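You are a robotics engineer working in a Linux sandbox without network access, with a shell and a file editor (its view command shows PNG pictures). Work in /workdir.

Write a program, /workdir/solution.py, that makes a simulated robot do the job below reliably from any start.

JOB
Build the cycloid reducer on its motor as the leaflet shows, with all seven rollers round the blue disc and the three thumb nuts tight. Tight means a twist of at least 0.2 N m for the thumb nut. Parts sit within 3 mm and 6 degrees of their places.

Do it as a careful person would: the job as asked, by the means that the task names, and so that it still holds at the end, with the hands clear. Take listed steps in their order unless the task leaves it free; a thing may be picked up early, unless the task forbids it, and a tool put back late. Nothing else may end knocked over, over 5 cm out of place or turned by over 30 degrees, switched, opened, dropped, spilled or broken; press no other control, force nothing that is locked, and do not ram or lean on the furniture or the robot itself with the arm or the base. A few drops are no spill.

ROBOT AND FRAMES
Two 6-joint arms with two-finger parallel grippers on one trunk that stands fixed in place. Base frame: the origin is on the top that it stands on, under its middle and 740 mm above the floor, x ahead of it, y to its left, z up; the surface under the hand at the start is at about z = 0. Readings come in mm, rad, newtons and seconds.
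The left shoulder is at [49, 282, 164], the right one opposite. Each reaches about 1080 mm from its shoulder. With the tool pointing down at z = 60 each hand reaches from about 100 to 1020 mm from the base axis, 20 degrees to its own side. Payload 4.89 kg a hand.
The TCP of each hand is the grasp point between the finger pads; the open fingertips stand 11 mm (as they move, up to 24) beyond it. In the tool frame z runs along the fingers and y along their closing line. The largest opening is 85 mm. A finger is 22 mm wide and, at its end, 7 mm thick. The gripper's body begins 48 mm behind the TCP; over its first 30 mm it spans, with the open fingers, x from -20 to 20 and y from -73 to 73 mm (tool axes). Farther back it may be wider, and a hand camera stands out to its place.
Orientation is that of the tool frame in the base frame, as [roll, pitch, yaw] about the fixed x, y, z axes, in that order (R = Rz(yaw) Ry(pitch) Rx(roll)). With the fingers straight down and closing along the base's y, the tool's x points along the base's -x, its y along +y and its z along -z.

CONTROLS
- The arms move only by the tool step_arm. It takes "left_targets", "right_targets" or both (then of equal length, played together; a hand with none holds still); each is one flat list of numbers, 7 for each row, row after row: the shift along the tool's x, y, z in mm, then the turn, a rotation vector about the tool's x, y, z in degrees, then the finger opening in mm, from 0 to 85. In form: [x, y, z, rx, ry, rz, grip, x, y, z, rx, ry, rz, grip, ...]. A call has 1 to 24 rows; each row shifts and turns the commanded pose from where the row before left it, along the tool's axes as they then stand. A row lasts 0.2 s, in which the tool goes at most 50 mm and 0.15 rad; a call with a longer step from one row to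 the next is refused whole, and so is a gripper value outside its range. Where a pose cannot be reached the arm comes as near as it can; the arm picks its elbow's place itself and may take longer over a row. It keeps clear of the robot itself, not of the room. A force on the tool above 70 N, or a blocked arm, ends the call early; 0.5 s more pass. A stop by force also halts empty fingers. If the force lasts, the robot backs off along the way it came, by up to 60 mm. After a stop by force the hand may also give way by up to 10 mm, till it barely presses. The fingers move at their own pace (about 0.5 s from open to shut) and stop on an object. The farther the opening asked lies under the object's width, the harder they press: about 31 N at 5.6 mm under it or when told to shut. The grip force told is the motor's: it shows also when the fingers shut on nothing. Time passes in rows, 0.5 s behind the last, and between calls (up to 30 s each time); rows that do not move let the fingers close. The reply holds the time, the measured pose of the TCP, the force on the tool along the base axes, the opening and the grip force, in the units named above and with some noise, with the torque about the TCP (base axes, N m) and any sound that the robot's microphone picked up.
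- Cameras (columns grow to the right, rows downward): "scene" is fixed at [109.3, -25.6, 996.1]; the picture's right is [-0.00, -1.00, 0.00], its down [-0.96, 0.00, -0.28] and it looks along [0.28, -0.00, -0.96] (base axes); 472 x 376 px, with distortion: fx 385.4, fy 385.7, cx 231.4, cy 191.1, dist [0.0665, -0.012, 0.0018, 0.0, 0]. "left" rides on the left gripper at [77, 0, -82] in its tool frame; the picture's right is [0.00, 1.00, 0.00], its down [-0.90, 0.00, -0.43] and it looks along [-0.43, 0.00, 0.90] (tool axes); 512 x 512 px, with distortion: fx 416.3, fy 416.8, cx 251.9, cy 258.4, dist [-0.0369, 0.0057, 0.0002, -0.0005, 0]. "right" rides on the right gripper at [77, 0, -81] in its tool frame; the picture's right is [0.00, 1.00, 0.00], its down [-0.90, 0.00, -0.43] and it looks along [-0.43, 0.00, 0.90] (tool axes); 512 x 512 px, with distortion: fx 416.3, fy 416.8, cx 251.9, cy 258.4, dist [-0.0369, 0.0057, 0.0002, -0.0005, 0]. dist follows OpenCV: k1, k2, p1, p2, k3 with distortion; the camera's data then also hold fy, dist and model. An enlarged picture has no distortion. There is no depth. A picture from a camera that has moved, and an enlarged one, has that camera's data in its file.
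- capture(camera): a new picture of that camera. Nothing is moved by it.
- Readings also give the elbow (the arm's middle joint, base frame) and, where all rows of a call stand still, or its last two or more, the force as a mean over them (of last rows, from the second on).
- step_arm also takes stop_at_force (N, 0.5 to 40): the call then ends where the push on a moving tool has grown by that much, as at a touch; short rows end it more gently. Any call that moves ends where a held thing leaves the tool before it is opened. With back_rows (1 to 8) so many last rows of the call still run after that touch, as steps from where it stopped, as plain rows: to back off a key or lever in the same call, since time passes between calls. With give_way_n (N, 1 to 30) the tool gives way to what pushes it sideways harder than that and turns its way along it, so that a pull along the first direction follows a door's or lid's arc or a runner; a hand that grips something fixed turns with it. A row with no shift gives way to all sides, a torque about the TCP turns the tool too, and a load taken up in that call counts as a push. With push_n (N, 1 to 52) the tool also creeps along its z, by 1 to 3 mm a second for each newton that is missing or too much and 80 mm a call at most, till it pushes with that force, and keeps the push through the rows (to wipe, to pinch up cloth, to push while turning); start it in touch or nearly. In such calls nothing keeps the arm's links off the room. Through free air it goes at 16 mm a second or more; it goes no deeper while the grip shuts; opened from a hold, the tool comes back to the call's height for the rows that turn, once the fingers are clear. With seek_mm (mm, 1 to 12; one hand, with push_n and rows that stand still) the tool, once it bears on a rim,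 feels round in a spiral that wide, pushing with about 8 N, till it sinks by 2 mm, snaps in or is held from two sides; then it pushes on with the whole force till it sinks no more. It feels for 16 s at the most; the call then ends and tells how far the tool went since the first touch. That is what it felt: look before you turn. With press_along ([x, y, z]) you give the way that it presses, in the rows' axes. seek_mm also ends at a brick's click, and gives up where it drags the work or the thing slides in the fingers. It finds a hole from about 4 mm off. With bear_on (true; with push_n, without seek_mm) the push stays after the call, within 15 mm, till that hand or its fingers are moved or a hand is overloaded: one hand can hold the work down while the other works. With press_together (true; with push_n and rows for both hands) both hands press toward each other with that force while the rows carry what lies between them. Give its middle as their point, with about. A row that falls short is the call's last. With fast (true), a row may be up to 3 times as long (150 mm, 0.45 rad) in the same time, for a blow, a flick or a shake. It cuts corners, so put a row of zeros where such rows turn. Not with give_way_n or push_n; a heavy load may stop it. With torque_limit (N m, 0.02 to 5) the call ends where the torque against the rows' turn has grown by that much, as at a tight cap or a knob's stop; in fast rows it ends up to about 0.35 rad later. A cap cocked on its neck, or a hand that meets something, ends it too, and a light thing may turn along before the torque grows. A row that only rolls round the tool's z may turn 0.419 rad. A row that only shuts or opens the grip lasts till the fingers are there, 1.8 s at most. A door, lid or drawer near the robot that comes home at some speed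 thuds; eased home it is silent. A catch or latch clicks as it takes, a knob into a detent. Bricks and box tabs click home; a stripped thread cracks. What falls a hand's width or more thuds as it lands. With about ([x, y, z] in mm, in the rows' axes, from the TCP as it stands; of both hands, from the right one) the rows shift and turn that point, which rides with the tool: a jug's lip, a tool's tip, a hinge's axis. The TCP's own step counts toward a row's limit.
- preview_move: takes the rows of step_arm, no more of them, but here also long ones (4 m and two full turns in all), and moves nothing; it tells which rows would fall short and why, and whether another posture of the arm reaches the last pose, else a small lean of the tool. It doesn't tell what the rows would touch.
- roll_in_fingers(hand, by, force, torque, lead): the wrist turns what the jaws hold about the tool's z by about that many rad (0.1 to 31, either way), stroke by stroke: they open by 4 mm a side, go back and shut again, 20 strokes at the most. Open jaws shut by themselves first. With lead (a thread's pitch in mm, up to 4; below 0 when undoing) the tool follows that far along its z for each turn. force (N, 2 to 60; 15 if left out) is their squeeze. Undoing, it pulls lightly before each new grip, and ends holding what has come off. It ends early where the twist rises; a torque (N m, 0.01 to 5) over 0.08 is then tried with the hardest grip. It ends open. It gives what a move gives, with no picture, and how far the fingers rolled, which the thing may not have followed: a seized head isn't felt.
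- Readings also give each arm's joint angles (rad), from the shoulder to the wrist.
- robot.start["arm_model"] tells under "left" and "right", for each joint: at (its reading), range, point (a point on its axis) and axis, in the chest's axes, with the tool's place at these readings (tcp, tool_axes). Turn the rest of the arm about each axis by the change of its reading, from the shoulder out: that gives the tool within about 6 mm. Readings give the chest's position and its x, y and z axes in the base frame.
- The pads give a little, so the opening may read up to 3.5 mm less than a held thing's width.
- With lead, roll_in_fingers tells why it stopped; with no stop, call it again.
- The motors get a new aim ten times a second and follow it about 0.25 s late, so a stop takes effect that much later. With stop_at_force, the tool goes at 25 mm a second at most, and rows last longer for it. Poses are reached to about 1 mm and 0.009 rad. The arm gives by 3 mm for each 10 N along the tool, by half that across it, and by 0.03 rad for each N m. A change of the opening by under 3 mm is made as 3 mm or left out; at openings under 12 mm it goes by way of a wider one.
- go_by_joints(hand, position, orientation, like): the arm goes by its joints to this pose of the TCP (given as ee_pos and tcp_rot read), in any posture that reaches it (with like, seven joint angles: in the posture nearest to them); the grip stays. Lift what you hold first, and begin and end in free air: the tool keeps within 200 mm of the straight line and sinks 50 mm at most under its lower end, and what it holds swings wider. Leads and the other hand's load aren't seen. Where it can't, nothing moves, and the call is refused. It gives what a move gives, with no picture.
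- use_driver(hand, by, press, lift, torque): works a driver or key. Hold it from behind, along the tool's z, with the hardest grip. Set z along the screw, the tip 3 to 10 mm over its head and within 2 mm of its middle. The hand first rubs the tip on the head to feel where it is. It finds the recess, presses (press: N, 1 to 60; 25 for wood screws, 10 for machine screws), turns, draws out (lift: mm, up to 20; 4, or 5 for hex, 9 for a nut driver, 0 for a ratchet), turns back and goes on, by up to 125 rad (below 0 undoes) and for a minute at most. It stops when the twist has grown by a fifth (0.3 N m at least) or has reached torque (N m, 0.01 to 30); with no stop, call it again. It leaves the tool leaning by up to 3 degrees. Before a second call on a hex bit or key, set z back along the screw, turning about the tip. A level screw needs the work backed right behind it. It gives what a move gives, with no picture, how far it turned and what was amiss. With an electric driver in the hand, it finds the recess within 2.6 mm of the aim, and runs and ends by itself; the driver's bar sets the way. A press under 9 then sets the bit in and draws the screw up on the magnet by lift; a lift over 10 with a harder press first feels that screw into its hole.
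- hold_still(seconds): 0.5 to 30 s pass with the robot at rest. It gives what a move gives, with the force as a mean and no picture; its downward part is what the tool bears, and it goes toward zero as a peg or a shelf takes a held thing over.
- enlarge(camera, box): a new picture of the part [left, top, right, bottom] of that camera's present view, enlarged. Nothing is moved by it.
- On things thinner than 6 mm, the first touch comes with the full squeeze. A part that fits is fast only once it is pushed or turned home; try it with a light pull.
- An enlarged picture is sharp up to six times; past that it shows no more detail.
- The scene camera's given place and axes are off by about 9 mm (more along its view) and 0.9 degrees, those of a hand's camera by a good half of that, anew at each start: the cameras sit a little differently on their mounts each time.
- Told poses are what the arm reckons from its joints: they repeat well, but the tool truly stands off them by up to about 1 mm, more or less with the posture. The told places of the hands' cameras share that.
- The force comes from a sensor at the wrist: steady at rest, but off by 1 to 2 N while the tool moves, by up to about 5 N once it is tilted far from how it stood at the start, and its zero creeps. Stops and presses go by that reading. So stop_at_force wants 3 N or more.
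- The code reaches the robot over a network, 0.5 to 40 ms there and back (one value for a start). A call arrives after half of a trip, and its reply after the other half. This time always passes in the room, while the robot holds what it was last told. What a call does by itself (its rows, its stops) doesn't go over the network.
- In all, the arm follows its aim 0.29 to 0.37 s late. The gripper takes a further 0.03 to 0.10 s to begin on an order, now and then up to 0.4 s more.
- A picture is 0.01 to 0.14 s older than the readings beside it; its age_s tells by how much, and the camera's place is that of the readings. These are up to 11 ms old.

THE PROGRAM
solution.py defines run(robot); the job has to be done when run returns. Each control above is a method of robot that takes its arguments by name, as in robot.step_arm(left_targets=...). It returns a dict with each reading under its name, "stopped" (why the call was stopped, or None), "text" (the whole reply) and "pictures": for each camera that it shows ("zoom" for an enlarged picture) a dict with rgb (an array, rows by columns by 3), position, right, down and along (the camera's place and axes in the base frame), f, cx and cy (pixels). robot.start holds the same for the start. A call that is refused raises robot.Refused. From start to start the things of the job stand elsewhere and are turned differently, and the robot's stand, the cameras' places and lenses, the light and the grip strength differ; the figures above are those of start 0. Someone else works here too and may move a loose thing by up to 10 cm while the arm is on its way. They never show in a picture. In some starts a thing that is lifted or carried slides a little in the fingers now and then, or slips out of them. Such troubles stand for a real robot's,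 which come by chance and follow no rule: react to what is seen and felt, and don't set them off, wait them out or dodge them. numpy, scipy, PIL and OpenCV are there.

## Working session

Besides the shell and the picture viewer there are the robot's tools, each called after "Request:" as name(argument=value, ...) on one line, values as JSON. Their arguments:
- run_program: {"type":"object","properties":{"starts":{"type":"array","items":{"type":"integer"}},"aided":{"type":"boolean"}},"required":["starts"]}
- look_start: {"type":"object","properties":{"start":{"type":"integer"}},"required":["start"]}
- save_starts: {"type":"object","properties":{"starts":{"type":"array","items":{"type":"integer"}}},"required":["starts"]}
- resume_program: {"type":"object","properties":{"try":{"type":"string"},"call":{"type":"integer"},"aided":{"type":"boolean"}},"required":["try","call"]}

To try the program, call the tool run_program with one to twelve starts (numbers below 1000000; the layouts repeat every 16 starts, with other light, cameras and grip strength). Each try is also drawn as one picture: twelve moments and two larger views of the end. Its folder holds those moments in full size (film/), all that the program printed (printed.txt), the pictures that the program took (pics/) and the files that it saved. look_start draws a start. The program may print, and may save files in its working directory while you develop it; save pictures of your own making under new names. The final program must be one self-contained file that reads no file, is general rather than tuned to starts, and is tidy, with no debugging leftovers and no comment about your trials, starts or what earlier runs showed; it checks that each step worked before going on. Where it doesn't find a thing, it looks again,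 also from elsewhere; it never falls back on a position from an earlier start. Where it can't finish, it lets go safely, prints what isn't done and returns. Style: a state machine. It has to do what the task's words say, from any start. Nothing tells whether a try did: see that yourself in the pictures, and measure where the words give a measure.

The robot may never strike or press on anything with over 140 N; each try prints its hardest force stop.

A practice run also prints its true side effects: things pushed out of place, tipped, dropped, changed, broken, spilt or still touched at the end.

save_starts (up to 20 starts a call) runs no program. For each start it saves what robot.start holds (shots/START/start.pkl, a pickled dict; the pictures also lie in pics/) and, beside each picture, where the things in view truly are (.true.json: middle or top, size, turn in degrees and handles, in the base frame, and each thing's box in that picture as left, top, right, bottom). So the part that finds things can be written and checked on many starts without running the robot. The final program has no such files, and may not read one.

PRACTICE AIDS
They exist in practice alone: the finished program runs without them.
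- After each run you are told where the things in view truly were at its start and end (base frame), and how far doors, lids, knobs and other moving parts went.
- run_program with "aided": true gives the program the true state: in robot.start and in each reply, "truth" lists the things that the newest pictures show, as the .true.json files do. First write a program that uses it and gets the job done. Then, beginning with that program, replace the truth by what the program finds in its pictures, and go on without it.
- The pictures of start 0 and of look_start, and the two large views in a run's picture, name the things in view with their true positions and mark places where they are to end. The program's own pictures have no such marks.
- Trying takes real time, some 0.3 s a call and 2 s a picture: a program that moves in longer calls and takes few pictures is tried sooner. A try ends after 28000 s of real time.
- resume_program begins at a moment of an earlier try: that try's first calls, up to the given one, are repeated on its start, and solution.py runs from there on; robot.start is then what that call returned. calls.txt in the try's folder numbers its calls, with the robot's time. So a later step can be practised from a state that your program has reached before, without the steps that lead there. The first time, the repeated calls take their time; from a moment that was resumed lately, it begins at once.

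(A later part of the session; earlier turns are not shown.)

```bash
cd /workdir && sed -n 1,300p src/g_job.py
```

```text
# ---------------------------------------------------------------- the leaflet's steps

@dataclass(eq=False)
class Step:
    kind: Kind
    offset: np.ndarray      # the seat in the housing's frame
    entry: float            # how far over the seat the part first meets something
    period: float           # the seat's symmetry
    drop: float = 0         # how far over the seat the fingers leave the part
    done: bool = False


def leaflet_steps(crank):
    """The steps for a motor shaft that stands at that angle."""
    eccentric = turn(z=crank) @ shift(ECCENTRIC, 0, PLATE)
    return ([Step(CAM, eccentric, 18, 360),
             Step(CAM_BEARING, eccentric, 12, 15),
             Step(DISC, eccentric @ turn(z=-crank * 7 / 6), 12, 60)]
            + [Step(ROLLER, shift(*polar(ROLLER_CIRCLE, 360 * k / 7, 48)), 20, 15) for k in (3, 4, 2, 5, 1, 6, 0)]
            + [Step(FLANGE, upright(0, 0, 60, -crank / 6), 8, 60),
               Step(COVER, shift(z=POST_TOP), 22, 120),
               Step(OUTPUT_BEARING, shift(z=84), 16, 15, drop=6)]
            + [Step(NUT, shift(*polar(POST_CIRCLE, angle, 84)), 8.5, 15, drop=6.5) for angle in POST_ANGLES])


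# ---------------------------------------------------------------- the job

PARK_HEIGHT, OVER_LEAFLET, OVER_HOUSING, OVER_PARTS = 430.0, 285.0, 112.0, 50.0
PLAY = 10.0                         # by how much the open fingers are wider than a part
TWIST, LEAST_TWIST = 0.3, 0.235     # N m, asked of a nut and accepted
CLEAR, SURE = 0.62, 0.72            # the support that counts for a thing that is expected, and for a find
PATIENCE, PHANTOMS = 18, 48         # in one step: troubles and regrips; false finds


def raised(tool, height):
    return shift(z=height) @ tool


def lean_of(place):
    return np.degrees(np.arccos(min(1, abs(place[2, 2]))))


def is_near(place, other, distance, angle):
    error = inverse(place) @ other
    return np.linalg.norm(error[:3, 3]) < distance and np.linalg.norm(rotvec(error)) < angle


def turned_like(place, other, period):
    """The place, turned about its axis by the periods that bring it nearest to the other one."""
    yaw = yaw_of(inverse(other) @ place)
    return place @ turn(z=(wrap(yaw, period) if period else 0) - yaw)


class Job:
    """A state machine: each state is a method that returns the next one."""

    def __init__(self, robot):
        self.robot, self.scene = robot, Camera(robot, "scene")
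        self.hands = [Hand(robot, "left"), Hand(robot, "right")]
        self.hand, self.steps = self.hands[1], leaflet_steps(0)
        self.resume, self.troubles = self.survey, 0
        self.leaflet, self.loose, self.bare = None, [], []
        self.phantoms, self.failed_grasps, self.last_seen = [], [], None
        self.part = self.grip = None    # what the hand is after, and how it takes it
        self.held = self.goal = None    # the part's place in the tool's frame, and where it is to go

    def run(self):
        state = self.survey
        while state:
            try:
                state = state()
            except (Trouble, self.robot.Refused) as trouble:
                print(f"{state.__name__}: {trouble}")
                self.troubles += 1
                state = self.recover if self.troubles < PATIENCE + 4 else None
        left = [step.kind.name for step in self.steps if not step.done]
        print("Not done: " + ", ".join(left) if left else "The reducer is built.")

    # ------------------------------------------------------------ what is known

    @property
    def step(self):
        return next((step for step in self.steps if not step.done), None)

    @property
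    def grasp(self):
        return self.part.place @ self.grip.tool

    def seat(self, step):
        return self.hand.housing @ step.offset

    def things(self):
        """The loose and the fitted ones, but for the one in work."""
        return ([part for part in self.loose if part is not self.part]
                + [Part(step.kind, self.seat(step)) for step in self.steps if step.done])

    def room(self):
        return Room(MAST_SOLIDS + [solid(70, 240, hand.base) for hand in self.hands]
                    + placed(self.hand.housing, HOUSING_SOLIDS)
                    + [row for part in self.things() for row in part.solids()], self.leaflet)

    def holds(self):
        return self.held is not None and abs(self.hand.width - self.grip.width) < 3

    def is_vacant(self, part):
        """Whether the part may be where it seems to be, for all that is known."""
        if self.leaflet is not None:
            x, y, _ = apply(inverse(self.leaflet), part.spot)
            if x > -3 and abs(y) < LEAFLET_HALF + 3:
                return False
        from_housing = apart(part.spot, self.hand.housing[:3, 3])
        return (part.spot[0] > -60 and apart(part.spot, (200, 0)) < 540 and apart(part.spot, (0, 0)) > 50
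                and (from_housing > 36 if part.spot[2] < 40 else from_housing < 70)
                and (part.spot[2] < 3 or self.room().gap(part.spot[None] * (1, 1, 0.7), 50) < part.kind.radius)
                and not is_taken(part.spot, self.things())
                and sum(other.kind is part.kind and apart(part.spot, other.spot) < 6 for other in self.phantoms) < 2)

    # ------------------------------------------------------------ moving

    def follow(self, way, step=40.0):
        if not way or not self.hand.go(*way, step=step):
            raise Trouble(way and self.hand.reading["stopped"] or "the arm does not get there")

    def parking_way(self):
        side = self.hand.side
        return [upright(x, side * y, PARK_HEIGHT, side * yaw) @ DOWN
                for x, y, yaw in ((400, 250, 0), (430, 560, 0), (280, 800, 60), (60, 820, 80))]

    def park(self):
        hand, way = self.hand, self.parking_way()
        if not hand.parked:
            if hand.aim[2, 3] < OVER_LEAFLET + 30:
                self.follow(self.way_to(way[0]))
            self.follow(way)
            hand.parked = True

    def use(self, hand):
        """Brings this hand to the table, with the other one parked."""
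        if hand is not self.hand:
            self.park()
            self.hand = hand
        if hand.parked:
            hand.parked = False
            self.follow(self.parking_way()[::-1])

    def way_to(self, goal, then=()):
        """A clear way to the goal from which the arm can go on as told. A held part stays as low as it can."""
        hand, room, points = self.hand, self.room(), gripper(self.hand.opening)
        lowest, span = OVER_HOUSING, 0
        if self.held is not None:
            lowest, span = OVER_PARTS, max(self.part.kind.shape.extent, 40) + 100
            points = np.vstack([points, apply(self.held, ring(self.part.kind.radius, 0)[:, :3])])
        middle = upright(330, hand.side * 60, hand.aim[2, 3], hand.side * -50) @ DOWN
        for stops, floor in (([goal], lowest), ([middle, goal], OVER_HOUSING), ([goal], OVER_LEAFLET)):
            path = hand.path(stops, 20, 8)
            hang = max(-(points @ tool[2, :3]).min() for tool in path)
            floors = [max(floor, OVER_HOUSING * (apart(tool[:3, 3], hand.housing[:3, 3]) < span)) for tool in path]
            way = [raised(tool, max(0, floors[k] + hang - tool[2, 3])) for k, tool in enumerate(path)
                   if k % 8 == 0 or k == len(path) - 1 or len(set(floors[max(k - 1, 0):k + 2])) > 1] + [goal]
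            across = [tool for tool in hand.path(way, 25, 15) if apart(tool[:3, 3], hand.aim[:3, 3]) > 1]
            if room.gap_along([*across, goal], points) > 1 and hand.can_go(*way, *then):
                return way
        return None

    # ------------------------------------------------------------ looking

    def sight(self, shape, guesses, radius, spread=STANDING):
        """Looks closely at a thing from where the hand is."""
        picture = self.hand.look(apply(guesses[0], (0, 0, shape.level)), shape.extent + radius + 4)
        return locate(picture, shape, guesses, radius, spread)

    def views(self, point, distance, leans=(CAMERA_LEAN,)):
        """Takes the open hand to one view of the point after another, the unhindered ones first."""
        hand, room = self.hand, self.room()
        hand.opening, yaw = 85.0, bearing(hand.aim[:, 1]) - 90
        tools = [hand.view_pose(point, distance, yaw + aside, lean)
                 for asides in ((0, 90, -90, 180), (45, -45, 135, -135)) for lean in leans for aside in asides]
        for tool in sorted(tools, key=lambda tool: room.gap(np.linspace(point, (tool @ hand.mount)[:3, 3])[3:]) < 6):
            way = self.way_to(tool)
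            if way and hand.go(*way):
                yield

    def examine(self, guess, least):
        """The step's part in whatever posture, near the guessed one or over it, once two views agree; else None."""
        sights = {kind: [] for kind in postures(self.step.kind)}
        top, best = apply(guess.place, (0, 0, guess.kind.shape.level + 8)), (least, None, None)
        for _ in islice(self.views(top, 190, (CAMERA_LEAN, 10)), 4):
            picture = self.hand.look(top, max(kind.shape.extent for kind in sights) + 26)
            for kind, others in sights.items():
                guesses = [place for z in range(0, 21, 5) for place in kind.shape.turns(raised(guess.place, z), 1.5)]
                place, support = locate(picture, kind.shape, guesses, 18, ANYHOW)
                if support > 0.5:
                    for other in others:
                        agreed, support = triangulate(kind.shape, [other, (picture, place)])
                        if support > best[0] and agreed[2, 3] > -2.5:
                            best = support, kind, agreed
                    others.append((picture, place))
            _, kind, place = best
            if kind:
                on_table = place[2, 3] < 2 and lean_of(place) < 10
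                return Part(kind, upright(*place[:2, 3], 0, yaw_of(place)) if on_table else place)
        return None

    def overview(self):
        """Pictures of the working hand's side of the table, from high above."""
        hand, pictures = self.hand, []
        hand.opening = 85.0
        hand.rise(OVER_LEAFLET + 30)
        for x, y, yaw, lean in ((400, 330, 0, 0), (130, 130, -100, 10), (400, 40, 0, 0)):
            hand.go(hand.view_pose((x, hand.side * y, 0), 480, hand.side * yaw, lean))
            pictures += hand.look_around()
        return pictures

    def scene_tiles(self):
        return [self.scene.look((x, y, 0), 110) for x in (60, 260, 460) for y in range(-480, 481, 240)]

    def outlooks(self, spot):
        """Pictures from one place after another: round the spot if there is one, then of the whole table."""
        if spot is not None:
            self.use(self.hand)
            for _ in islice(self.views((*spot[:2], 0), 340, (10, 35)), 3):
                yield self.hand.look_around()
        self.park()
        yield self.scene_tiles()
        for hand in self.hands:
            self.use(hand)
            yield self.overview()

    def take_stock(self, pictures, missing=None):
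        """Finds the parts that are yet to be fitted, but for one of the missing kind."""
        counts = Counter([HOLDER] + [step.kind for step in self.steps if not step.done]) - Counter([missing])
        self.loose = []
        self.loose = find_parts(pictures, {kind: counts[kind] for kind in LARGEST_FIRST}, self.is_vacant)

    def sight_housing(self, rough):
        """Calibrates the working hand's camera on the housing; gives the angle of the motor's shaft."""
        if rough is None:
            raise Trouble("the housing is not to be seen")
        hand, top, sights = self.hand, np.array([*rough[:2, 3], PLATE]), []
        for yaw, distance, aside in ((0, 290, 80), (0, 290, -80), (-100, 190, 0), (100, 190, 0), (0, 190, 0)):
            hand.go(hand.view_pose(top, distance, yaw) @ shift(y=aside))
            picture = hand.look(top, 85)
            guesses = [upright(*top[:2], z, yaw_of(rough)) for z in range(-28, 29, 4)]
            place, support = locate(picture, HOUSING, guesses, 40, (10, 10, 15, 1, 1, 3))
            if support > 0.8:
                sights.append((picture, place))
        if len(sights) < 4 or calibrate(hand, sights) > 1.5:
            raise Trouble("the views of the housing do not agree")
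        hand.housing = with_posts(hand.housing, sights[-1][0])
        place, support = self.sight(SHAFT, SHAFT.turns(hand.housing), 1.5, (0.3, 0.3, 0.3, 0.01, 0.01, 15))
        return yaw_of(inverse(hand.housing) @ place) if support > 0.7 else 0.0

    def track_housing(self):
        """Measures the housing's place anew, and leaves the open hand over it."""
        hand, cover = self.hand, next(step for step in self.steps if step.kind is COVER)
        shape, offset = (COVER.shape, cover.offset) if cover.done else (OUTLINE, np.eye(4))
        for distance, radius, yaws in ((190, 6, [0]), (340, 130, range(-60, 60)), (190, 6, [0])):
            guess, top = hand.housing @ offset, apply(hand.housing, (0, 0, PLATE + 10))
            for _ in islice(self.views(top, distance), 2):
                place, support = locate(hand.look(top, 80 + radius), shape, [guess @ turn(z=z) for z in yaws], radius)
                if support > 0.45:
                    for each in self.hands:
                        each.housing = place @ inverse(guess) @ each.housing
                    if radius < 10:
                        return
                    break
        raise Trouble("the housing is not to be seen")

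    def sight_stud(self):
        """Sets the next nut's seat by its stud, since the cover has play."""
        step = self.step
        if step and step.kind is NUT:
            place, support = self.sight(STUD, [self.seat(step)], 3)
            if support > CLEAR:
                step.offset = inverse(self.hand.housing) @ place

    # ------------------------------------------------------------ planning

    def awkwardness(self, hand, tool):
        """How near the wrist comes to the robot's own mast and shoulders or to the end of its reach."""
        wrist = hand.base + hand.wrist(tool)
        crowding = sum(max(0, least - apart(wrist, place))
                       for place, least in ((hand.base, 260), (hand.base * (1, -1), 210), ((0, 0), 125)))
        return 10 * crowding + 2 * max(0, apart(wrist, hand.base) - 650) + (hand is not self.hand) * 100

    def grips(self):
        """Hands and grips that hold the part with room to spare, the best first."""
        room, rated = self.room(), []
        for grip in self.part.kind.grips:
            tool = self.part.place @ grip.tool
            gap = room.gap_along([tool, raised(tool, 20)], gripper(grip.width + PLAY))
            failures = sum(is_near(tool, other, 5, 20) for other in self.failed_grasps)
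            cost = grip.cost - 0.7 * min(gap, 10) + 15 * failures
            rated += [(cost + (abs(hand.roll(tool)) + self.awkwardness(hand, tool)) / 30, hand, grip)
                      for hand in self.hands if gap > 1 and failures < 2 and hand.suits(tool)]
        return [entry[1:] for entry in sorted(rated, key=lambda entry: entry[0])]

    def hover(self):
```

```bash
cd /workdir && sed -n 301,580p src/g_job.py
```

```text
        return raised(self.grasp, max(self.part.kind.height + 22, 45) - self.grip.hold)

    def is_ready(self):
        """Whether the part stands on the table and is taken from straight above, as fitting it needs."""
        return not self.part.kind.stands_as and self.part.spot[2] < 1 and lean_of(self.grasp) < 1

    def way_out(self):
        """The shift that draws the gripped part from under the housing's rim, if it is there."""
        room, part = self.room(), self.part
        if self.is_ready() or part.spot[2] > 40:
            return shift()
        points = np.vstack([apply(self.hand.aim, gripper(self.grip.width)),
                            ring(part.kind.shape.extent, PLATE - 10, (*part.spot[:2], 0))[:, :3]])
        ways = [polar(length, angle, 1.5) for length in (0, 8, 16) for angle in range(0, 360, 30)]
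        return shift(*max(ways, key=lambda way: room.gap(points + way, 2)))

    def seat_poses(self, held):
        """The tool's poses that put the held part on its seat, the best first."""
        hand, step, room, points, rated = self.hand, self.step, self.room(), gripper(self.grip.width + 6), []
        for yaw in np.arange(0, 360, step.period):
            tool = self.seat(step) @ turn(z=yaw) @ inverse(held)
            gap = room.gap_along([raised(tool, step.drop)], points)
            if gap > 1.5 and hand.suits(tool):
                rated.append((abs(hand.roll(tool)) / 30 - min(gap, 6), tool))
        return [tool for _, tool in sorted(rated, key=lambda entry: entry[0])]

    def resting_poses(self):
        """The tool's poses that put the held part on a free spot where it can be gripped well, the best first."""
        hand, room, points = self.hand, self.room(), gripper(self.grip.width + PLAY)
        outline = ring(max(self.part.kind.shape.extent, 15), 1)[:, :3]
        regrips = [self.held @ grip.tool for grip in self.part.kind.grips if not grip.cost]
        rated = [(apart(tool[:3, 3], hand.aim[:3, 3]) + abs(hand.roll(tool)) - 5 * gap
                  + self.awkwardness(hand, tool) + self.awkwardness(hand, tool @ self.held @ DOWN), tool)
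                 for spot in self.bare for gap in [min(room.gap(spot + outline, 50), 50)] if gap > 15
                 for tool in (upright(*spot, yaw) @ inverse(self.held) for yaw in range(0, 360, 45))
                 if hand.suits(tool)]
        for _, tool in sorted(rated, key=lambda entry: entry[0])[:200]:
            tool = raised(tool, max(0, 1.5 - apply(tool, points)[:, 2].min()))
            if room.gap_along([tool], points) > 8 and any(
                    hand.suits(tool @ regrip) and room.gap_along([tool @ regrip], points) > 8 for regrip in regrips):
                yield tool

    # ------------------------------------------------------------ states

    def survey(self):
        """Finds the housing, the leaflet and the parts, and calibrates the cameras."""
        pictures = []
        for hand in self.hands:
            hand.rise(PARK_HEIGHT)
        for hand in self.hands:
            self.use(hand)
            pictures += self.overview()
            self.steps = leaflet_steps(self.sight_housing(find_housing(pictures[::5])))
        self.leaflet, self.bare = find_leaflet(pictures[::5]), bare_spots(pictures[::5])
        self.park()
        close = self.scene.look(apply(self.hand.housing, (0, 0, PLATE)), 110)
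        seen = find_housing([close])
        if seen is not None:
            self.scene.mount = self.hand.housing @ inverse(with_posts(seen, close)) @ self.scene.mount
            pictures += self.scene_tiles()
        self.take_stock(pictures)
        self.resume = self.choose
        return self.choose

    def resurvey(self):
        """Finds the other parts anew, since one that is taken to be in the way may have moved."""
        self.resume = self.choose
        self.take_stock(list(chain(*self.outlooks(None))), self.step.kind)
        return self.choose

    def choose(self):
        """Picks the part, the hand and the grip for the next step."""
        step = self.step
        if not step:
            return self.finish
        parts = [part for part in self.loose if step.kind in (part.kind, part.kind.stands_as)]
        if not parts or self.last_seen is not None:
            return self.search
        for part in sorted(parts, key=lambda part: self.awkwardness(self.hand, part.place @ DOWN)):
            self.part = part
            for hand, grip in self.grips()[:60]:
                self.use(hand)
                self.grip, hand.opening = grip, grip.width + PLAY
                if self.way_to(self.hover(), [self.grasp]) and (not self.is_ready() or any(
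                        hand.can_go(raised(goal, 60), goal) for goal in self.seat_poses(inverse(self.grip.tool))[:4])):
                    return self.approach
        self.phantoms.append(self.part)
        self.last_seen, self.part = self.part.spot, None
        self.resume, self.troubles = self.resurvey, self.troubles + 3
        raise Trouble(f"no hand reaches the {step.kind.name}")

    def search(self):
        """Looks for the step's part, standing or fallen, on the table or on something."""
        spot, self.last_seen = self.last_seen, None
        for pictures in self.outlooks(spot):
            for floor in (0, PLATE, POST_TOP):
                guesses = [part for kind in postures(self.step.kind)
                           for part in find_parts(pictures, {kind: 2}, self.is_vacant, floor)]
                for guess in sorted(guesses, key=lambda part: apart(part.spot, (300, 0) if spot is None else spot)):
                    self.use(min(self.hands, key=lambda hand: self.awkwardness(hand, guess.place @ DOWN)))
                    part = self.examine(guess, SURE)
                    if part and self.is_vacant(part):
                        self.loose.append(part)
                        return self.choose
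                    self.phantoms.append(guess)
                    if len(self.phantoms) > PHANTOMS:
                        return self.finish
        self.troubles += 4
        raise Trouble(f"the {self.step.kind.name} is not to be seen")

    def approach(self):
        """Goes over the part and measures its place."""
        part, shape, expected = self.part, self.part.kind.shape, self.part.place
        self.follow(self.way_to(self.hover()))
        place, support = self.sight(shape, shape.turns(expected), 10)
        if support < CLEAR:
            self.failed_grasps.append(self.grasp)
            raise Trouble(f"the {part.kind.name} is not where it was")
        part.place = turned_like(place, expected, shape.period)
        return self.pick if is_near(part.place, expected, 4, 12) else self.choose

    def pick(self):
        """Grips the part, measures how it sits between the fingers and tries whether it lifts."""
        hand, part, kind, grasp = self.hand, self.part, self.part.kind, self.grasp
        self.failed_grasps += [grasp, grasp @ turn(z=180)]
        self.follow([raised(self.hover(), -8)])
        if not hand.go(grasp, step=5, stop_at_force=8):
            raise Trouble("something is in the fingers' way")
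        hand.grip(self.grip.width - 8)
        place, support = self.sight(kind.shape, [part.place], 4, (2, 2, 0.01, 0.1, 0.1, 3))
        held = inverse(hand.measured) @ place
        if abs(hand.width - self.grip.width) > 3 or support < (CLEAR if self.is_ready() else 0):
            raise Trouble(f"the fingers do not hold the {kind.name} well")
        free = self.way_out() @ hand.aim
        if not hand.go(free, raised(free, 8), step=4, stop_at_force=12):
            raise Trouble(f"the {kind.name} does not lift")
        del self.failed_grasps[-2:]
        self.held = (held if support > CLEAR else inverse(self.grip.tool)) @ self.grip.foot
        return self.carry if self.is_ready() else self.put_down

    def carry(self):
        """Brings the part over its seat."""
        step = self.step
        for goal in self.seat_poses(self.held):
            way = self.way_to(raised(goal, step.entry + 12), [raised(goal, step.drop)])
            if way:
                self.goal = goal
                self.follow(way, 25)
                return self.align
        raise Trouble("the hand does not reach the seat")

    def align(self):
        """Checks that the part still sits between the fingers as it did."""
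        kind, guess = self.step.kind, self.hand.measured @ self.held
        place, support = self.sight(kind.shape, [guess], 4, (2, 2, 0.01, 0.5, 0.5, 3))
        top = shift(z=kind.shape.level)
        if support < 0.45 or not is_near(place @ top, guess @ top, 0.8, 3):
            raise Trouble(f"the {kind.name} has slid in the fingers")
        return self.insert

    def insert(self):
        """Lowers the part by feel until it bears on its seat."""
        hand, step, goal = self.hand, self.step, self.goal

        def is_down():
            return hand.measured[2, 3] - goal[2, 3] < step.drop + 1.5

        self.follow([raised(goal, step.entry + 2)])
        for force in (5, 8, 12):
            hand.go(raised(goal, step.drop - 5), step=3, stop_at_force=force)
            if is_down() or not self.holds():
                break
        else:
            hand.seek(3)
        if not is_down() or not self.holds() or hand.measured[2, 3] - goal[2, 3] < step.drop - 3.5:
            raise Trouble(f"the {step.kind.name} does not go onto its seat")
        return self.tighten if step.kind is NUT else self.release

    def tighten(self):
        """Runs the nut down its stud until the twist has risen."""
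        hand, height = self.hand, self.step.drop
        self.part.place, self.held = self.seat(self.step), None
        for _ in range(5):
            hand.note(self.robot.roll_in_fingers(hand=hand.name, by=31, force=15, torque=TWIST, lead=1.0))
            hand.opening, stop = hand.width, hand.reading["stopped"] or ""
            reached = re.search(r"at about ([\d.]+) N m", stop)
            if "rose to the torque" in stop or reached and float(reached[1]) > LEAST_TWIST:
                return self.release
            height = max(0, height - hand.reading["fingers rolled"] / (2 * np.pi))
            if hand.width < self.grip.width or not hand.go(raised(self.goal, height), stop_at_force=8):
                break
        self.troubles += 4
        raise Trouble("the nut does not get tight")

    def release(self):
        hand = self.hand
        hand.grip(max(hand.opening, self.grip.width + 6))
        self.loose.remove(self.part)
        self.part = self.held = None
        self.resume = self.check
        self.follow([raised(hand.aim, 35)], 10)
        return self.check

    def check(self):
        """Looks whether the part sits on its seat; if not, it counts as loose again."""
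        step, kind = self.step, self.step.kind
        if kind is COVER:
            next(self.views(apply(self.hand.housing, (0, 0, PLATE + 10)), 190), None)
        else:
            self.track_housing()
        seat, self.resume = self.seat(step), self.choose
        place, support = self.sight(kind.shape, [seat], 3)
        if support < CLEAR or not is_near(place, seat, 1.2, 4):
            part = self.examine(Part(kind, seat), CLEAR)
            if not part:
                self.last_seen = seat[:3, 3]
                raise Trouble(f"the {kind.name} is not on its seat")
            place = turned_like(part.place, seat, kind.shape.period)
            if part.kind is not kind or not is_near(place, seat, 3, 5) or abs(place[2, 3] - seat[2, 3]) > 2:
                self.loose.append(part)
                raise Trouble(f"the {kind.name} does not sit well")
        if kind is COVER:
            step.offset = inverse(self.hand.housing) @ upright(*place[:2, 3], seat[2, 3], yaw_of(place))
        step.done, self.troubles, self.phantoms = True, 0, []
        self.sight_stud()
        return self.choose

    def put_down(self):
        """Sets the held part on a free spot, or else back where it was, to be gripped anew."""
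        hand, part = self.hand, self.part
        for goal in chain(islice(self.resting_poses(), 40), [self.grasp]):
            way = self.way_to(raised(goal, 15), [goal])
            if way:
                self.follow(way, 25)
                hand.go(raised(goal, -4), step=3, stop_at_force=4)
                place = hand.measured @ self.held
                hand.grip(self.grip.width + PLAY)
                part.place = upright(*place[:2, 3], 0, yaw_of(place))
                if part.kind.stands_as:
                    self.loose.remove(part)
                    self.last_seen = part.spot
                self.bare = [spot for spot in self.bare if apart(spot, part.spot) > 20]
                self.part, self.held, self.troubles = None, None, self.troubles + 1
                self.follow([raised(hand.aim, 45)], 10)
                return self.review if self.troubles < PATIENCE else self.finish
        raise Trouble("there is no free spot within reach")

    def review(self):
        """Makes sure of the housing's place before a new try."""
        self.track_housing()
        self.sight_stud()
        return self.choose

    def recover(self):
        """Frees the hand after a trouble."""
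        hand, part = self.hand, self.part
        if self.holds():
            return self.put_down
        if part:
            self.last_seen = part.spot if self.held is None else hand.measured[:3, 3]
            self.loose.remove(part)
            self.part = self.held = None
            hand.grip(max(hand.opening, self.grip.width + PLAY))
            hand.rise(140, step=10)
        return self.resume if self.troubles < PATIENCE else self.finish

    def finish(self):
        self.hand.rise(OVER_LEAFLET + 30)


def run(robot):
    Job(robot).run()
```

```bash
cd /workdir && cat build.sh dev/ed.py dev/debug.py dev/x_exp.py dev/off.py dev/mc3.py dev/t_plan.py
```

```text
#!/bin/bash
cd /workdir; if [ "$1" = final ]; then cat src/*.py > solution.py; else cat src/*.py dev/debug.py "$@" > solution.py; fi; python3 -m py_compile solution.py && rm -rf __pycache__
def sub(path, old, new):
    s=open(path).read()
    assert s.count(old)==1, (path, s.count(old), old)
    open(path,'w').write(s.replace(old,new))
def between(path, a, b, new):
    s=open(path).read()
    assert s.count(a)==1, (path,s.count(a),a)
    i=s.index(a); j=s.index(b,i)
    open(path,'w').write(s[:i]+new+s[j:])
A,B,C,D,E,F,G=['/workdir/src/'+n+'.py' for n in 'a_pose b_shapes c_vision d_hand e_scene f_room g_job'.split()]


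# ================= development only
import pickle, sys, time, traceback, inspect, os
np.set_printoptions(precision=2, suppress=True, linewidth=170)
_LOG = open('log.txt', 'w'); _PK = open('pics.pkl', 'wb'); _JOB = [None]; _N = [0]; _T0 = time.time(); _LASTPIC = [None]
def log(*a):
    print(*a, file=_LOG, flush=True)
def _rel(j):
    h = j.hand; s = j.step
    if s and j.held is not None and h.housing is not None:
        r = inverse(j.seat(s)) @ h.measured @ j.held
        if np.abs(r[:3, 3]).max() < 45: return 'rel %s tilt %s yaw %.1f' % (r[:3, 3], r[:2, 2] * 57.3, wrap(yaw_of(r), s.period))
    return 'at %s' % h.measured[:3, 3].round()
class _Robot:
    def __init__(s, r): s._r = r; s.start = r.start; s.Refused = r.Refused
    def __getattr__(s, n):
        f = getattr(s._r, n)
        def g(**k):
            _N[0] += 1
            try: rep = f(**k)
            except Exception as e: log('   #%d REFUSED %s %s' % (_N[0], n, e)); raise
            s.reply = rep
            if n == 'preview_move':
                if 'fall short' in rep['text']: log('   #%d preview: %s' % (_N[0], rep['text'][:200].replace('\n', ' ').replace('hand would fall short', '').replace('the arm', '')))
            elif n not in ('enlarge', 'capture'):
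                s._last = (_N[0], n, {a: b for a, b in k.items() if 'targets' not in a})
            return rep
        return g
_note = Hand.note
def _noted(self, reply, aim=None):
    _note(self, reply, aim); n, name, k = self.robot._last
    extra = ' | '.join(l for l in reply['text'].split('\n') if l.strip() and not re.match(r'(time|left_|right_|chest|truth|stops so far|(left|right) joints allow)', l))
    extra = re.sub(r'; the commanded pose.*', '', extra).replace('the force on the tool changed by as much as was asked', 'touch')
    off = '' if aim is None or self.is_at(aim) else 'OFF%s%s' % ((inverse(aim) @ self.measured)[:3, 3].round(1), rotvec(inverse(aim) @ self.measured).round(1))
    log('   #%d t%.0f/%.0f %s %s %s w%.1f F%s %s %s %s' % (n, reply['time'], time.time() - _T0, self.name[0], name if name != 'step_arm' else '', ' '.join('%s=%s' % (a[:4], b) for a, b in k.items()), self.width, np.round(reply[self.name + '_wrist_force'], 1), _rel(_JOB[0]), off, extra[:300]))
Hand.note = _noted
_enl = Camera.enlarge
def _enlarge(self, middle, share):
    p = _enl(self, middle, share); j = _JOB[0]; p.n = _N[0]; p.state = j.state
    pickle.dump(('pic', dict(n=p.n, hand=self.name, jpg=cv2.imencode('.png', p.rgb.astype(np.uint8))[1], f=p.focal, c=p.middle, width=p.opening, tool=p.tool, tag=j.state,
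                             step=j.steps.index(j.step) if j.step else 16, held=j.held, housing=j.hand.housing, truth=self.robot.reply.get('truth'))), _PK)
    return p
Camera.enlarge = _enlarge
LYING_CAM, LYING_CB, LYING_ROLLER, LYING_FLANGE, LYING_OB, LYING_NUT, UPTURNED_NUT = FALLEN
_locate = locate
def locate(picture, shape, guesses, radius, spread=STANDING):
    pl, su = _locate(picture, shape, guesses, radius, spread)
    if inspect.stack(0)[1].function not in ('find_parts', 'find_housing') and (picture.state != 'survey' or shape is SHAFT):
        r = inverse(guesses[0]) @ pl; name = next((k for k, v in globals().items() if v is shape or getattr(v, 'shape', 0) is shape), '?')
        pickle.dump(('fit', picture.n, name, pl, su), _PK)
        log('   pic %d %s: moved %s tilt %s yaw %.1f support %.2f' % (picture.n, name, apply(r, (0, 0, shape.level)) - (0, 0, shape.level), r[:2, 2] * 57.3, yaw_of(r), su))
    return pl, su
_fp = find_parts
def find_parts(pictures, wanted, is_vacant, floor=0.0):
    out = _fp(pictures, wanted, is_vacant, floor)
    if out: log('   found', [(('lying ' if p.kind.stands_as else '') + p.kind.name, *map(int, p.place[:3, 3].round())) for p in out])
    return out
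_tri = triangulate
def triangulate(shape, sights):
    pl, su = _tri(shape, sights); log('   triangulated %s at %s lean %.1f yaw %.1f support %.2f' % ([p.n for p, _ in sights], pl[:3, 3], lean_of(pl), yaw_of(pl), su)); return pl, su
def _wrap(name):
    f = getattr(Job, name)
    def g(self):
        self.state = name; s = self.step
        log('%s %s %s' % (name.upper(), '%d %s' % (self.steps.index(s), s.kind.name) if s else '', '%s %s' % (self.hand.name, [float(v) for v in list(vars(self.grip).values())[:6]]) if name == 'approach' else ''))
        try: return f(self)
        except Trouble as t: log('  TROUBLE', t); print('#%d/%s' % (_N[0], s and self.steps.index(s)), end=' '); raise
        finally:
            if name == 'survey': pickle.dump(('mounts', {h.name: (h.mount, getattr(h, 'housing', None)) for h in self.hands + [self.scene]}), _PK)
    g.__name__ = name; setattr(Job, name, g)
_names = [n for n in Job.__dict__ if not n.startswith('_')]
for _n in _names[_names.index('survey'):]:
    if inspect.isfunction(Job.__dict__[_n]) and len(inspect.signature(Job.__dict__[_n]).parameters) == 1: _wrap(_n)
def _main(j): j.run()
def run(robot):
    _JOB[0] = j = Job(_Robot(robot)); j.state = ''
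    try: _main(j)
    except Exception: print(traceback.format_exc()[-600:]); log(traceback.format_exc())
    _PK.close()
S = int(os.getcwd().split('start')[-1]); RNG = np.random.default_rng(S)
def _drive(j, state, until):
    while state and state.__name__ not in until:
        if time.time() - _T0 > 3000: print('TIME'); return None
        try: state = state()
        except (Trouble, j.robot.Refused) as t:
            print(state.__name__, t); j.troubles += 1
            state = j.recover if j.troubles < PATIENCE + 4 else None
    return state
def _truth(j, spot):
    T = j.robot._r.capture(camera=j.hand.name).get('truth') or []
    log('   TRUTH', [(t['name'], t['centre'], t.get('tilt')) for t in T if apart(t['centre'], spot) < 120 and 'housing' not in t['name']])
def _tip(j):
    _drive(j, j.survey, ('choose',)); steps = list(j.steps)
    order = [13, 10] if S % 2 else [10, 13]
    for k in order:
        j.phantoms = []; j.steps = [steps[k]] + [s for s in steps if s is not steps[k]]; kind = steps[k].kind; j.troubles = 0
        keep = kind.grips; w = keep[0].width
        kind.grips = {13: turning_grips(w, 6, 0, (-13, 0, 9.5), range(0, 360, 30)), 10: turning_grips(w, 27, 0, (-25, 0, 25), range(0, 360, 30))}.get(k) or turning_grips(w, 2, 7, (-kind.radius, 0, 6), range(0, 360, 30))
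        st = _drive(j, j.choose, ('put_down', 'finish')); kind.grips = keep
        if not st or st.__name__ == 'finish': print('no tip', kind.name); continue
        part = j.part; _drive(j, st, ('review', 'choose'))
        if part in j.loose: j.loose.remove(part); j.last_seen = part.spot
        others = [p for p in j.loose if p.kind is kind]
        for p in others: p.kind = Kind('x', 0, kind.shape, kind.looks, 1, kind.radius, kind.height)
        log('TIPPED', kind.name)
        if k == 13 and S % 2:
            keep = LYING_NUT.grips; LYING_NUT.grips = turning_grips(26, 9, 0, (-4.5, 0, 13), (180,)) + [g for g in keep if g.cost]
            _drive(j, j.choose, ('review', 'carry', 'finish')); LYING_NUT.grips = keep; log('TIPPED twice')
            if j.held is not None: _drive(j, j.put_down, ('review',))
        st = _drive(j, j.choose, ('carry', 'finish'))
        print(kind.name, 'righted' if st and st.__name__ == 'carry' else 'FAILED', j.troubles)
        if j.held is not None: _drive(j, j.put_down, ('review', 'choose', 'finish'))
    j.finish()
def _drops(j):
    dropped = set(); follow = j.follow
    def follow2(way, step=40.0):
        k = j.steps.index(j.step) if j.step else 0
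        if j.state == 'carry' and k not in dropped and (j.step.kind is not ROLLER or RNG.random() < .4):
            dropped.add(k); h = j.hand; path = h.path(way, 25, 8)
            d = RNG.uniform(0, 90); top = max(p[2, 3] for p in path[len(path) // 2:])
            i = next((i for i, p in enumerate(path) if apart(p[:3, 3], path[-1][:3, 3]) <= d + 30), len(path) - 1); i = max(i, 1)
            if i > 10: h.go(*path[1:i - 9], step=26); path = [h.aim] + path[i - 9:]; i = 10
            path = path[:i + 4]; rows = h.targets(h.path(path[1:], 49, 8.5)); key = list(rows)[0]
            for r in range(i - 1, len(rows[key]) // 7): rows[key][7 * r + 6] = j.grip.width + 12
            h.note(j.robot.step_arm(**rows)); h.opening = j.grip.width + 12; h.note(j.robot.hold_still(seconds=1))
            log('DROPPED', j.step.kind.name, 'at', round(d))
            raise Trouble('dropped')
        follow(way, step)
    j.follow = follow2
    st = _drive(j, j.survey, ('tighten',))
    print('reached' if st else 'FAILED', j.steps.index(j.step))
    if st: j.hand.grip(40); j.held = None; j.finish()
def _main(j):
    if S < 1000: j.run()
    elif S < 2000: _tip(j)
    else: _drops(j)
import sys,pickle,glob,json,time
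sys.path.insert(0,'/workdir/dev')
from montage import montage
for f in sorted(glob.glob('/workdir/src/*.py')): exec(compile(open(f).read(),f,'exec'))
np.set_printoptions(precision=2,suppress=True,linewidth=170)
LYING_CAM, LYING_CB, LYING_ROLLER, LYING_FLANGE, LYING_OB, LYING_NUT, UPTURNED_NUT = FALLEN
class FakeHand:
    def __init__(s,name=''): s.name=name
LAY=json.load(open('/workdir/dev/layouts.json'))
def draw(pic,items,crop=None,zoom=1,gain=1):
    im=cv2.resize(np.clip(pic.rgb*gain,0,255).astype(np.uint8)[...,::-1].copy(),None,fx=zoom,fy=zoom,interpolation=cv2.INTER_CUBIC)
    for shape,place in items:
        for u in pic.project(apply(place,shape.edges(place,pic)[:,:3])):
            cv2.circle(im,tuple(np.round(((u+.5)*zoom-.5)*8).astype(int)),8,(0,255,0),-1,cv2.LINE_AA,3)
    return im
def load(path):
    LOG,C=pickle.load(open(path,'rb')); H={n:FakeHand(n) for n in('left','right')}; P=[]
    for l in LOG:
        h=H[l['hand']]; h.width=l['width']; h.measured=l['tool']; p=Picture(l['data'],h); p.tag=l['tag']; p.log=l; P.append(p)
    for n in C: H[n].mount,H[n].housing=C[n]
    return P,H
def survey(S): return load(sorted(glob.glob('/workdir/runs/01[34]_start%d/survey.pkl'%S))[-1])
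class _Old:
    pass
def load2(run,only=None):
    """-> {n: picture}, sources"""
    f=open(f'/workdir/runs/{run}/pics.pkl','rb'); H={n:FakeHand(n) for n in('left','right','scene')}; P={}
    while True:
        try: e=pickle.load(f)
        except Exception: break
        if only is not None and (e[0]=='pic' and e[1]['n'] not in only or e[0]=='fit' and e[1] not in only): continue
        if e[0]=='pic':
            l=e[1]; h=H[l['hand']]; h.width=l['width']; h.measured=l['tool']
            p=Picture(dict(rgb=cv2.imdecode(l.pop('jpg'),1),f=l['f'],cx=l['c'][0],cy=l['c'][1]),h); p.tag=l['tag']; p.log=l; p.fits=[]; p.n=l['n']; P[l['n']]=p
        elif e[0]=='fit': P[e[1]].fits.append((getattr(globals().get(e[2]),'shape',globals().get(e[2])),e[3],e[4]))
        else:
            for n in e[1]: H[n].mount,H[n].housing=e[1][n]
    return P,H
def shown(p,items=None,**k):
    im=draw(p,[(s,pl) for s,pl,su in p.fits[-1:] if su>0] if items is None else items,**k)
    cv2.putText(im,'%d %s %s'%(p.n,p.tag,' '.join('%.2f'%f[2] for f in p.fits)),(4,24),0,.8,(0,255,255),2); return im
exec(open('/workdir/dev/off.py').read())
room=Room(placed(np.eye(4),HOUSING_SOLIDS),None)
rng=np.random.default_rng(0)
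def samples(kind,z,n):
    out=[]
    while len(out)<n:
        p=upright(*rng.uniform(-95,95,2),z,rng.uniform(0,360))
        pts=apply(p,kind.shape.seen_from(np.array([0,0,1000.]))[:,:3]) if kind.stands_as else apply(p,ring(kind.radius,0)[:,:3])
        box=np.abs(pts[:,:2]).max(1)
        if z==0 and box.min()>60 and box.min()<66 or z==11 and np.abs(p[:2,3]).max()<58 and np.hypot(*pts[:,:2].T).min()>40: out.append(p)
    return out
PTS={}
def oks(grips,S):
    def ok(p,g):
        pts=PTS.setdefault(g.width,gripper(g.width+PLAY)) if g.width not in PTS else PTS[g.width]; t=p@g.tool
        return room.gap(apply(t,pts))>1 and room.gap_along([t@shift(z=-20),t@shift(z=-40),raised(t@shift(z=-40),20)],pts)>1
    return np.array([any(ok(p,g) for g in grips) for p in S])
def sg(kind,pairs,yaws=range(0,360,15)):
    g=kind.grips[0]; return [Grip(g.width,g.hold,yaw,s*t,s*a) for t,a in pairs for s in (1,-1) for yaw in yaws]
for kind in [globals()[n] for n in sys.argv[1:]]:
    for z in (0,11):
        S=samples(kind,z,40); base=oks(kind.grips,S); R=[p for p,b in zip(S,base) if not b]
        if kind.stands_as:
            e=kind.stands_as.height/2; g=kind.grips[0]
            opts={str(p):sg(kind,[p],(0,180)) for p in ((35,7),(45,0),(60,7),(60,0),(45,-e/2),(60,-e/2))}
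            opts.update({'end%s'%(p,):[Grip(2*e,g.hold,y,s*p[0],s*p[1]) for s in(1,-1) for y in (90,270)] for p in ((60,7),(60,0))})
        else: opts={str(p):sg(kind,[p]) for p in ((45,0),(60,7),(60,0),(60,-5))}
        print('L' if kind.stands_as else '',kind.name,z,'%.2f'%base.mean(),{k:round(float(base.mean()+oks(g,R).sum()/len(S)),2) for k,g in opts.items()},flush=True)
exec(open('/workdir/dev/off.py').read())
class R:
    start=pickle.load(open('/workdir/shots/7/start.pkl','rb')); Refused=KeyError
    def preview_move(s,**k): return {'text':''}
j=Job(R())
for h in j.hands: h.housing=upright(300,-75,0,20)
j.loose=[Part(HOLDER,upright(233,100,0,0)),Part(NUT,upright(185,-176,0,0))]
j.bare=[np.array((x,y,0.)) for x in range(210,511,25) for y in range(-325,326,25) if y>200 or y<-200]
for kind,z,xy in ((LYING_NUT,0,(410,-175)),(CAM_BEARING,11,(300+49*np.cos(.9),-75+49*np.sin(.9))),(ROLLER,0,(200,-250)),(LYING_FLANGE,0,(348,-238))):
    j.part=Part(kind,upright(*xy,z,0)); t=time.time(); g=j.grips(); print(kind.name,len(g),j.is_vacant(j.part),time.time()-t)
    if g:
        j.hand,j.grip=g[0]; j.hand.aim=j.grasp; print(vars(j.grip)['tilt'],j.grip.aside,j.way_out()[:3,3]); j.held=inverse(j.grip.tool)@j.grip.foot
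        t=time.time(); r=list(islice(j.resting_poses(),3)); print([( (p@j.held)[:3,3].round(),round(yaw_of(p@j.held))) for p in r],time.time()-t); t=time.time(); print(bool(j.way_to(raised(r[0],15),[r[0]])),time.time()-t); j.held=None
```

```bash
cd /workdir && cat dev/lg.sh dev/shows.py; grep -n "DROPPED\|TROUBLE\|found\|triangulated" runs/022_start2014/log.txt | tail -60 | cut -c1-170
```

```text
#!/bin/bash
# lg.sh RUNDIR [from-call] [to-call]
awk -v a=${2:-0} -v b=${3:-99999} '{ if (match($0,/#[0-9]+/)) n=substr($0,RSTART+1,RLENGTH-1)+0; if (n>=a && n<=b) print }' /workdir/runs/$1/log.txt | cut -c1-${W:-230}
# shows.py COLS SCALE RUN:n ...
exec(open('/workdir/dev/off.py').read())
C={}; ims=[]
for a in sys.argv[3:]:
    r,n=a.split(':'); r=r.replace('/','_start')
    C[r]=load2(r,set(map(int,n.split(','))))[0]
    ims+=[shown(C[r][int(k)]) for k in n.split(',')]
montage(ims,int(sys.argv[1]),'/workdir/dev/m1.png',float(sys.argv[2]))
1367:   triangulated [1233, 1236] at [183.26  66.91  82.7 ] lean 5.8 yaw 152.7 support 0.35
1369:   triangulated [1233, 1236] at [197.31  72.19  61.5 ] lean 4.8 yaw 175.0 support 0.69
1373:   triangulated [1233, 1240] at [181.59  68.75  92.1 ] lean 6.3 yaw 152.8 support 0.52
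1374:   triangulated [1236, 1240] at [178.59  61.91  83.4 ] lean 1.1 yaw 152.9 support 0.57
1376:   triangulated [1233, 1240] at [182.91  68.72  92.12] lean 1.8 yaw 176.2 support 0.61
1377:   triangulated [1236, 1240] at [188.57  63.1   78.6 ] lean 3.0 yaw 175.3 support 0.60
1381:   triangulated [1233, 1244] at [194.15  54.13  88.47] lean 17.9 yaw 151.3 support 0.33
1382:   triangulated [1236, 1244] at [185.65  49.65 100.94] lean 9.9 yaw 153.3 support 0.38
1383:   triangulated [1240, 1244] at [175.23  39.21  53.02] lean 3.2 yaw 153.0 support 0.33
1385:   triangulated [1233, 1244] at [181.74  65.05  92.24] lean 0.2 yaw 177.7 support 0.40
1386:   triangulated [1236, 1244] at [190.01  56.97  98.29] lean 1.5 yaw 177.6 support 0.54
1387:   triangulated [1240, 1244] at [180.51  63.29  84.7 ] lean 6.8 yaw 166.9 support 0.45
1394:   triangulated [1247, 1251] at [199.75  90.63  76.7 ] lean 3.0 yaw 26.1 support 0.39
1396:   triangulated [1247, 1251] at [205.22  73.67  90.33] lean 4.2 yaw 179.9 support 0.62
1401:   triangulated [1247, 1255] at [203.44  75.95  84.12] lean 8.2 yaw 179.3 support 0.42
1402:   triangulated [1251, 1255] at [201.99  74.15  94.19] lean 4.1 yaw 175.2 support 0.50
1406:   triangulated [1247, 1258] at [200.7   84.97  81.51] lean 1.0 yaw -179.6 support 0.39
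1407:   triangulated [1251, 1258] at [196.07  90.38 110.24] lean 4.1 yaw 177.4 support 0.35
1408:   triangulated [1255, 1258] at [202.08  92.39  63.09] lean 0.7 yaw 177.9 support 0.26
1414:   triangulated [1261, 1264] at [163.33  51.02  88.49] lean 1.0 yaw -0.0 support 0.30
1416:   triangulated [1261, 1264] at [181.17  56.92  65.97] lean 0.8 yaw 137.1 support 0.34
1420:   triangulated [1261, 1268] at [166.59  56.08  91.  ] lean 2.9 yaw 0.0 support 0.44
1421:   triangulated [1264, 1268] at [161.19  56.48  78.36] lean 13.0 yaw 0.1 support 0.28
1423:   triangulated [1261, 1268] at [166.28  61.61 104.77] lean 7.8 yaw 138.2 support 0.52
1424:   triangulated [1264, 1268] at [171.83  46.72  74.57] lean 8.4 yaw 114.1 support 0.29
1428:   triangulated [1261, 1272] at [178.75  58.78  80.55] lean 11.5 yaw 0.1 support 0.36
1429:   triangulated [1264, 1272] at [158.61  63.14  48.26] lean 0.4 yaw -0.0 support 0.88
1430:   triangulated [1268, 1272] at [169.03  58.51  83.6 ] lean 1.5 yaw 0.0 support 0.22
1432:   triangulated [1261, 1272] at [177.16  60.82  85.27] lean 4.3 yaw 132.8 support 0.45
1433:   triangulated [1264, 1272] at [173.57  55.74  62.88] lean 8.8 yaw 117.5 support 0.38
1434:   triangulated [1268, 1272] at [170.91  56.14  82.73] lean 2.3 yaw 72.6 support 0.35
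1437:   found [('roller', 191, 2, 0)]
1438:   found [('lying roller', 233, 110, 0), ('lying roller', 76, -56, 0)]
1446:   triangulated [1283, 1287] at [231.59 109.17   5.06] lean 0.1 yaw 102.7 support 0.57
1450:   triangulated [1283, 1290] at [222.78 107.53  22.85] lean 0.6 yaw 103.1 support 0.40
1451:   triangulated [1287, 1290] at [225.06 112.19   2.18] lean 0.6 yaw 102.2 support 0.28
1456:   triangulated [1283, 1294] at [232.29 109.22   3.68] lean 1.0 yaw 102.5 support 0.61
1457:   triangulated [1287, 1294] at [232.19 109.67   6.58] lean 0.3 yaw 102.7 support 0.61
1458:   triangulated [1290, 1294] at [227.53 110.76  15.23] lean 2.8 yaw -168.8 support 0.31
1478:   triangulated [1310, 1313] at [ 63.23 -68.12  -2.82] lean 10.1 yaw 176.7 support 0.55
1482:   triangulated [1313, 1317] at [ 73.35 -70.7  -22.57] lean 6.4 yaw 132.2 support 0.37
1484:   triangulated [1310, 1317] at [ 64.36 -67.03  -5.83] lean 9.1 yaw 175.0 support 0.40
1485:   triangulated [1313, 1317] at [ 65.11 -69.2  -17.86] lean 4.2 yaw -166.8 support 0.37
1490:   triangulated [1310, 1321] at [ 64.73 -68.13  -6.07] lean 4.2 yaw 176.3 support 0.49
1491:   triangulated [1313, 1321] at [ 63.95 -68.97  -9.26] lean 1.0 yaw -166.9 support 0.51
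1492:   triangulated [1317, 1321] at [ 65.41 -68.56  -9.52] lean 2.1 yaw 167.4 support 0.48
1493:   found [('roller', 205, 87, 58), ('roller', 178, 87, 58)]
1494:   found [('lying roller', 238, 73, 58)]
1500:   triangulated [1324, 1327] at [194.03  87.86  56.79] lean 1.8 yaw 0.0 support 0.31
1502:   triangulated [1324, 1327] at [194.24  71.91  68.79] lean 1.0 yaw -3.3 support 0.87
1509:   triangulated [1330, 1334] at [177.15  84.58  47.74] lean 0.5 yaw 0.0 support 0.92
1511:   triangulated [1330, 1334] at [188.86  82.21  77.95] lean 4.4 yaw 2.9 support 0.42
1522:   triangulated [1340, 1344] at [220.84  70.23  64.16] lean 6.6 yaw 124.2 support 0.55
1525:   triangulated [1344, 1347] at [226.66  73.28  71.33] lean 5.8 yaw 102.5 support 0.34
1527:   triangulated [1340, 1347] at [229.43  88.4   37.09] lean 8.6 yaw 125.6 support 0.20
1528:   triangulated [1344, 1347] at [239.13  79.63  89.63] lean 7.9 yaw 121.6 support 0.26
1529:   found [('roller', 204, 91, 78), ('roller', 179, 92, 78)]
1530:   found [('lying roller', 183, 74, 78), ('lying roller', 186, 65, 78)]
1536:   triangulated [1350, 1353] at [174.41  52.89  83.03] lean 8.0 yaw 154.9 support 0.43
1538:   triangulated [1350, 1353] at [193.78  71.79  68.16] lean 4.9 yaw 178.2 support 0.78
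```

```bash
cd /workdir && grep -n "DROPPED\|TROUBLE\|found\|^[A-Z]" runs/022_start2014/log.txt | tail -60 | cut -c1-170; python3 dev/shows.py 3 0.7 022/2014:1324,1327,1330,1334,1350,1353
```

```text
529:APPROACH 9 roller left [12.0, 21.5, 315.0, 0.0, 0.0, 0.0]
532:PICK 9 roller 
538:CARRY 9 roller 
541:DROPPED roller at 11
542:  TROUBLE dropped
543:RECOVER 9 roller 
545:CHOOSE 9 roller 
546:SEARCH 9 roller 
548:   found [('roller', 142, 0, 0), ('roller', 228, 118, 0)]
549:   found [('lying roller', 247, 12, 0), ('lying roller', 136, 97, 0)]
628:CHOOSE 9 roller 
629:  TROUBLE no hand reaches the roller
630:RECOVER 9 roller 
631:RESURVEY 9 roller 
647:   found [('roller holder', 233, 250, 0), ('cover', 361, 271, 0), ('output flange', 398, -274, 0), ('output bearing', 67, -74, 0), ('thumb nut', 364, -72, 0), ('thumb
648:CHOOSE 9 roller 
649:SEARCH 9 roller 
651:   found [('roller', 240, 17, 0)]
652:   found [('lying roller', 223, 92, 0), ('lying roller', 137, 98, 0)]
713:   found [('roller', 173, 81, 58), ('roller', 162, 33, 58)]
714:   found [('lying roller', 216, 15, 58), ('lying roller', 135, 30, 58)]
775:   found [('roller', 150, 54, 78), ('roller', 156, 30, 78)]
776:   found [('lying roller', 190, 68, 78), ('lying roller', 208, 14, 78)]
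872:CHOOSE 9 roller 
873:  TROUBLE no hand reaches the roller
874:RECOVER 9 roller 
875:RESURVEY 9 roller 
892:   found [('roller holder', 233, 250, 0), ('cover', 360, 271, 0), ('output flange', 398, -274, 0), ('output bearing', 68, -73, 0), ('thumb nut', 364, -73, 0), ('thumb
893:CHOOSE 9 roller 
894:SEARCH 9 roller 
896:   found [('lying roller', 219, 116, 0), ('lying roller', 224, 81, 0)]
939:   found [('roller', 157, 63, 58), ('roller', 173, 83, 58)]
940:   found [('lying roller', 162, 4, 58), ('lying roller', 215, 100, 58)]
1012:   found [('roller', 196, 83, 78), ('roller', 155, 64, 78)]
1013:   found [('lying roller', 192, 72, 78), ('lying roller', 198, 103, 78)]
1030:CHOOSE 9 roller 
1031:  TROUBLE no hand reaches the roller
1032:RECOVER 9 roller 
1033:RESURVEY 9 roller 
1050:   found [('roller holder', 234, 250, 0), ('cover', 360, 271, 0), ('output flange', 398, -274, 0), ('output bearing', 66, -74, 0), ('thumb nut', 336, 55, 0), ('thumb
1051:CHOOSE 9 roller 
1052:SEARCH 9 roller 
1054:   found [('roller', 150, 2, 0)]
1055:   found [('lying roller', 219, 116, 0), ('lying roller', 233, 110, 0)]
1115:   found [('roller', 158, 63, 58), ('roller', 164, 36, 58)]
1116:   found [('lying roller', 215, 99, 58)]
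1155:   found [('roller', 196, 83, 78), ('roller', 184, 28, 78)]
1156:   found [('lying roller', 182, 55, 78), ('lying roller', 180, 71, 78)]
1229:   found [('roller', 260, 44, 0)]
1230:   found [('lying roller', 188, 94, 0), ('lying roller', 148, 103, 0)]
1293:   found [('roller', 216, 33, 58)]
1294:   found [('lying roller', 152, 82, 58), ('lying roller', 227, 89, 58)]
1344:   found [('roller', 179, 76, 78), ('roller', 163, 56, 78)]
1345:   found [('lying roller', 212, 91, 78), ('lying roller', 186, 54, 78)]
1437:   found [('roller', 191, 2, 0)]
1438:   found [('lying roller', 233, 110, 0), ('lying roller', 76, -56, 0)]
1493:   found [('roller', 205, 87, 58), ('roller', 178, 87, 58)]
1494:   found [('lying roller', 238, 73, 58)]
1529:   found [('roller', 204, 91, 78), ('roller', 179, 92, 78)]
1530:   found [('lying roller', 183, 74, 78), ('lying roller', 186, 65, 78)]
```

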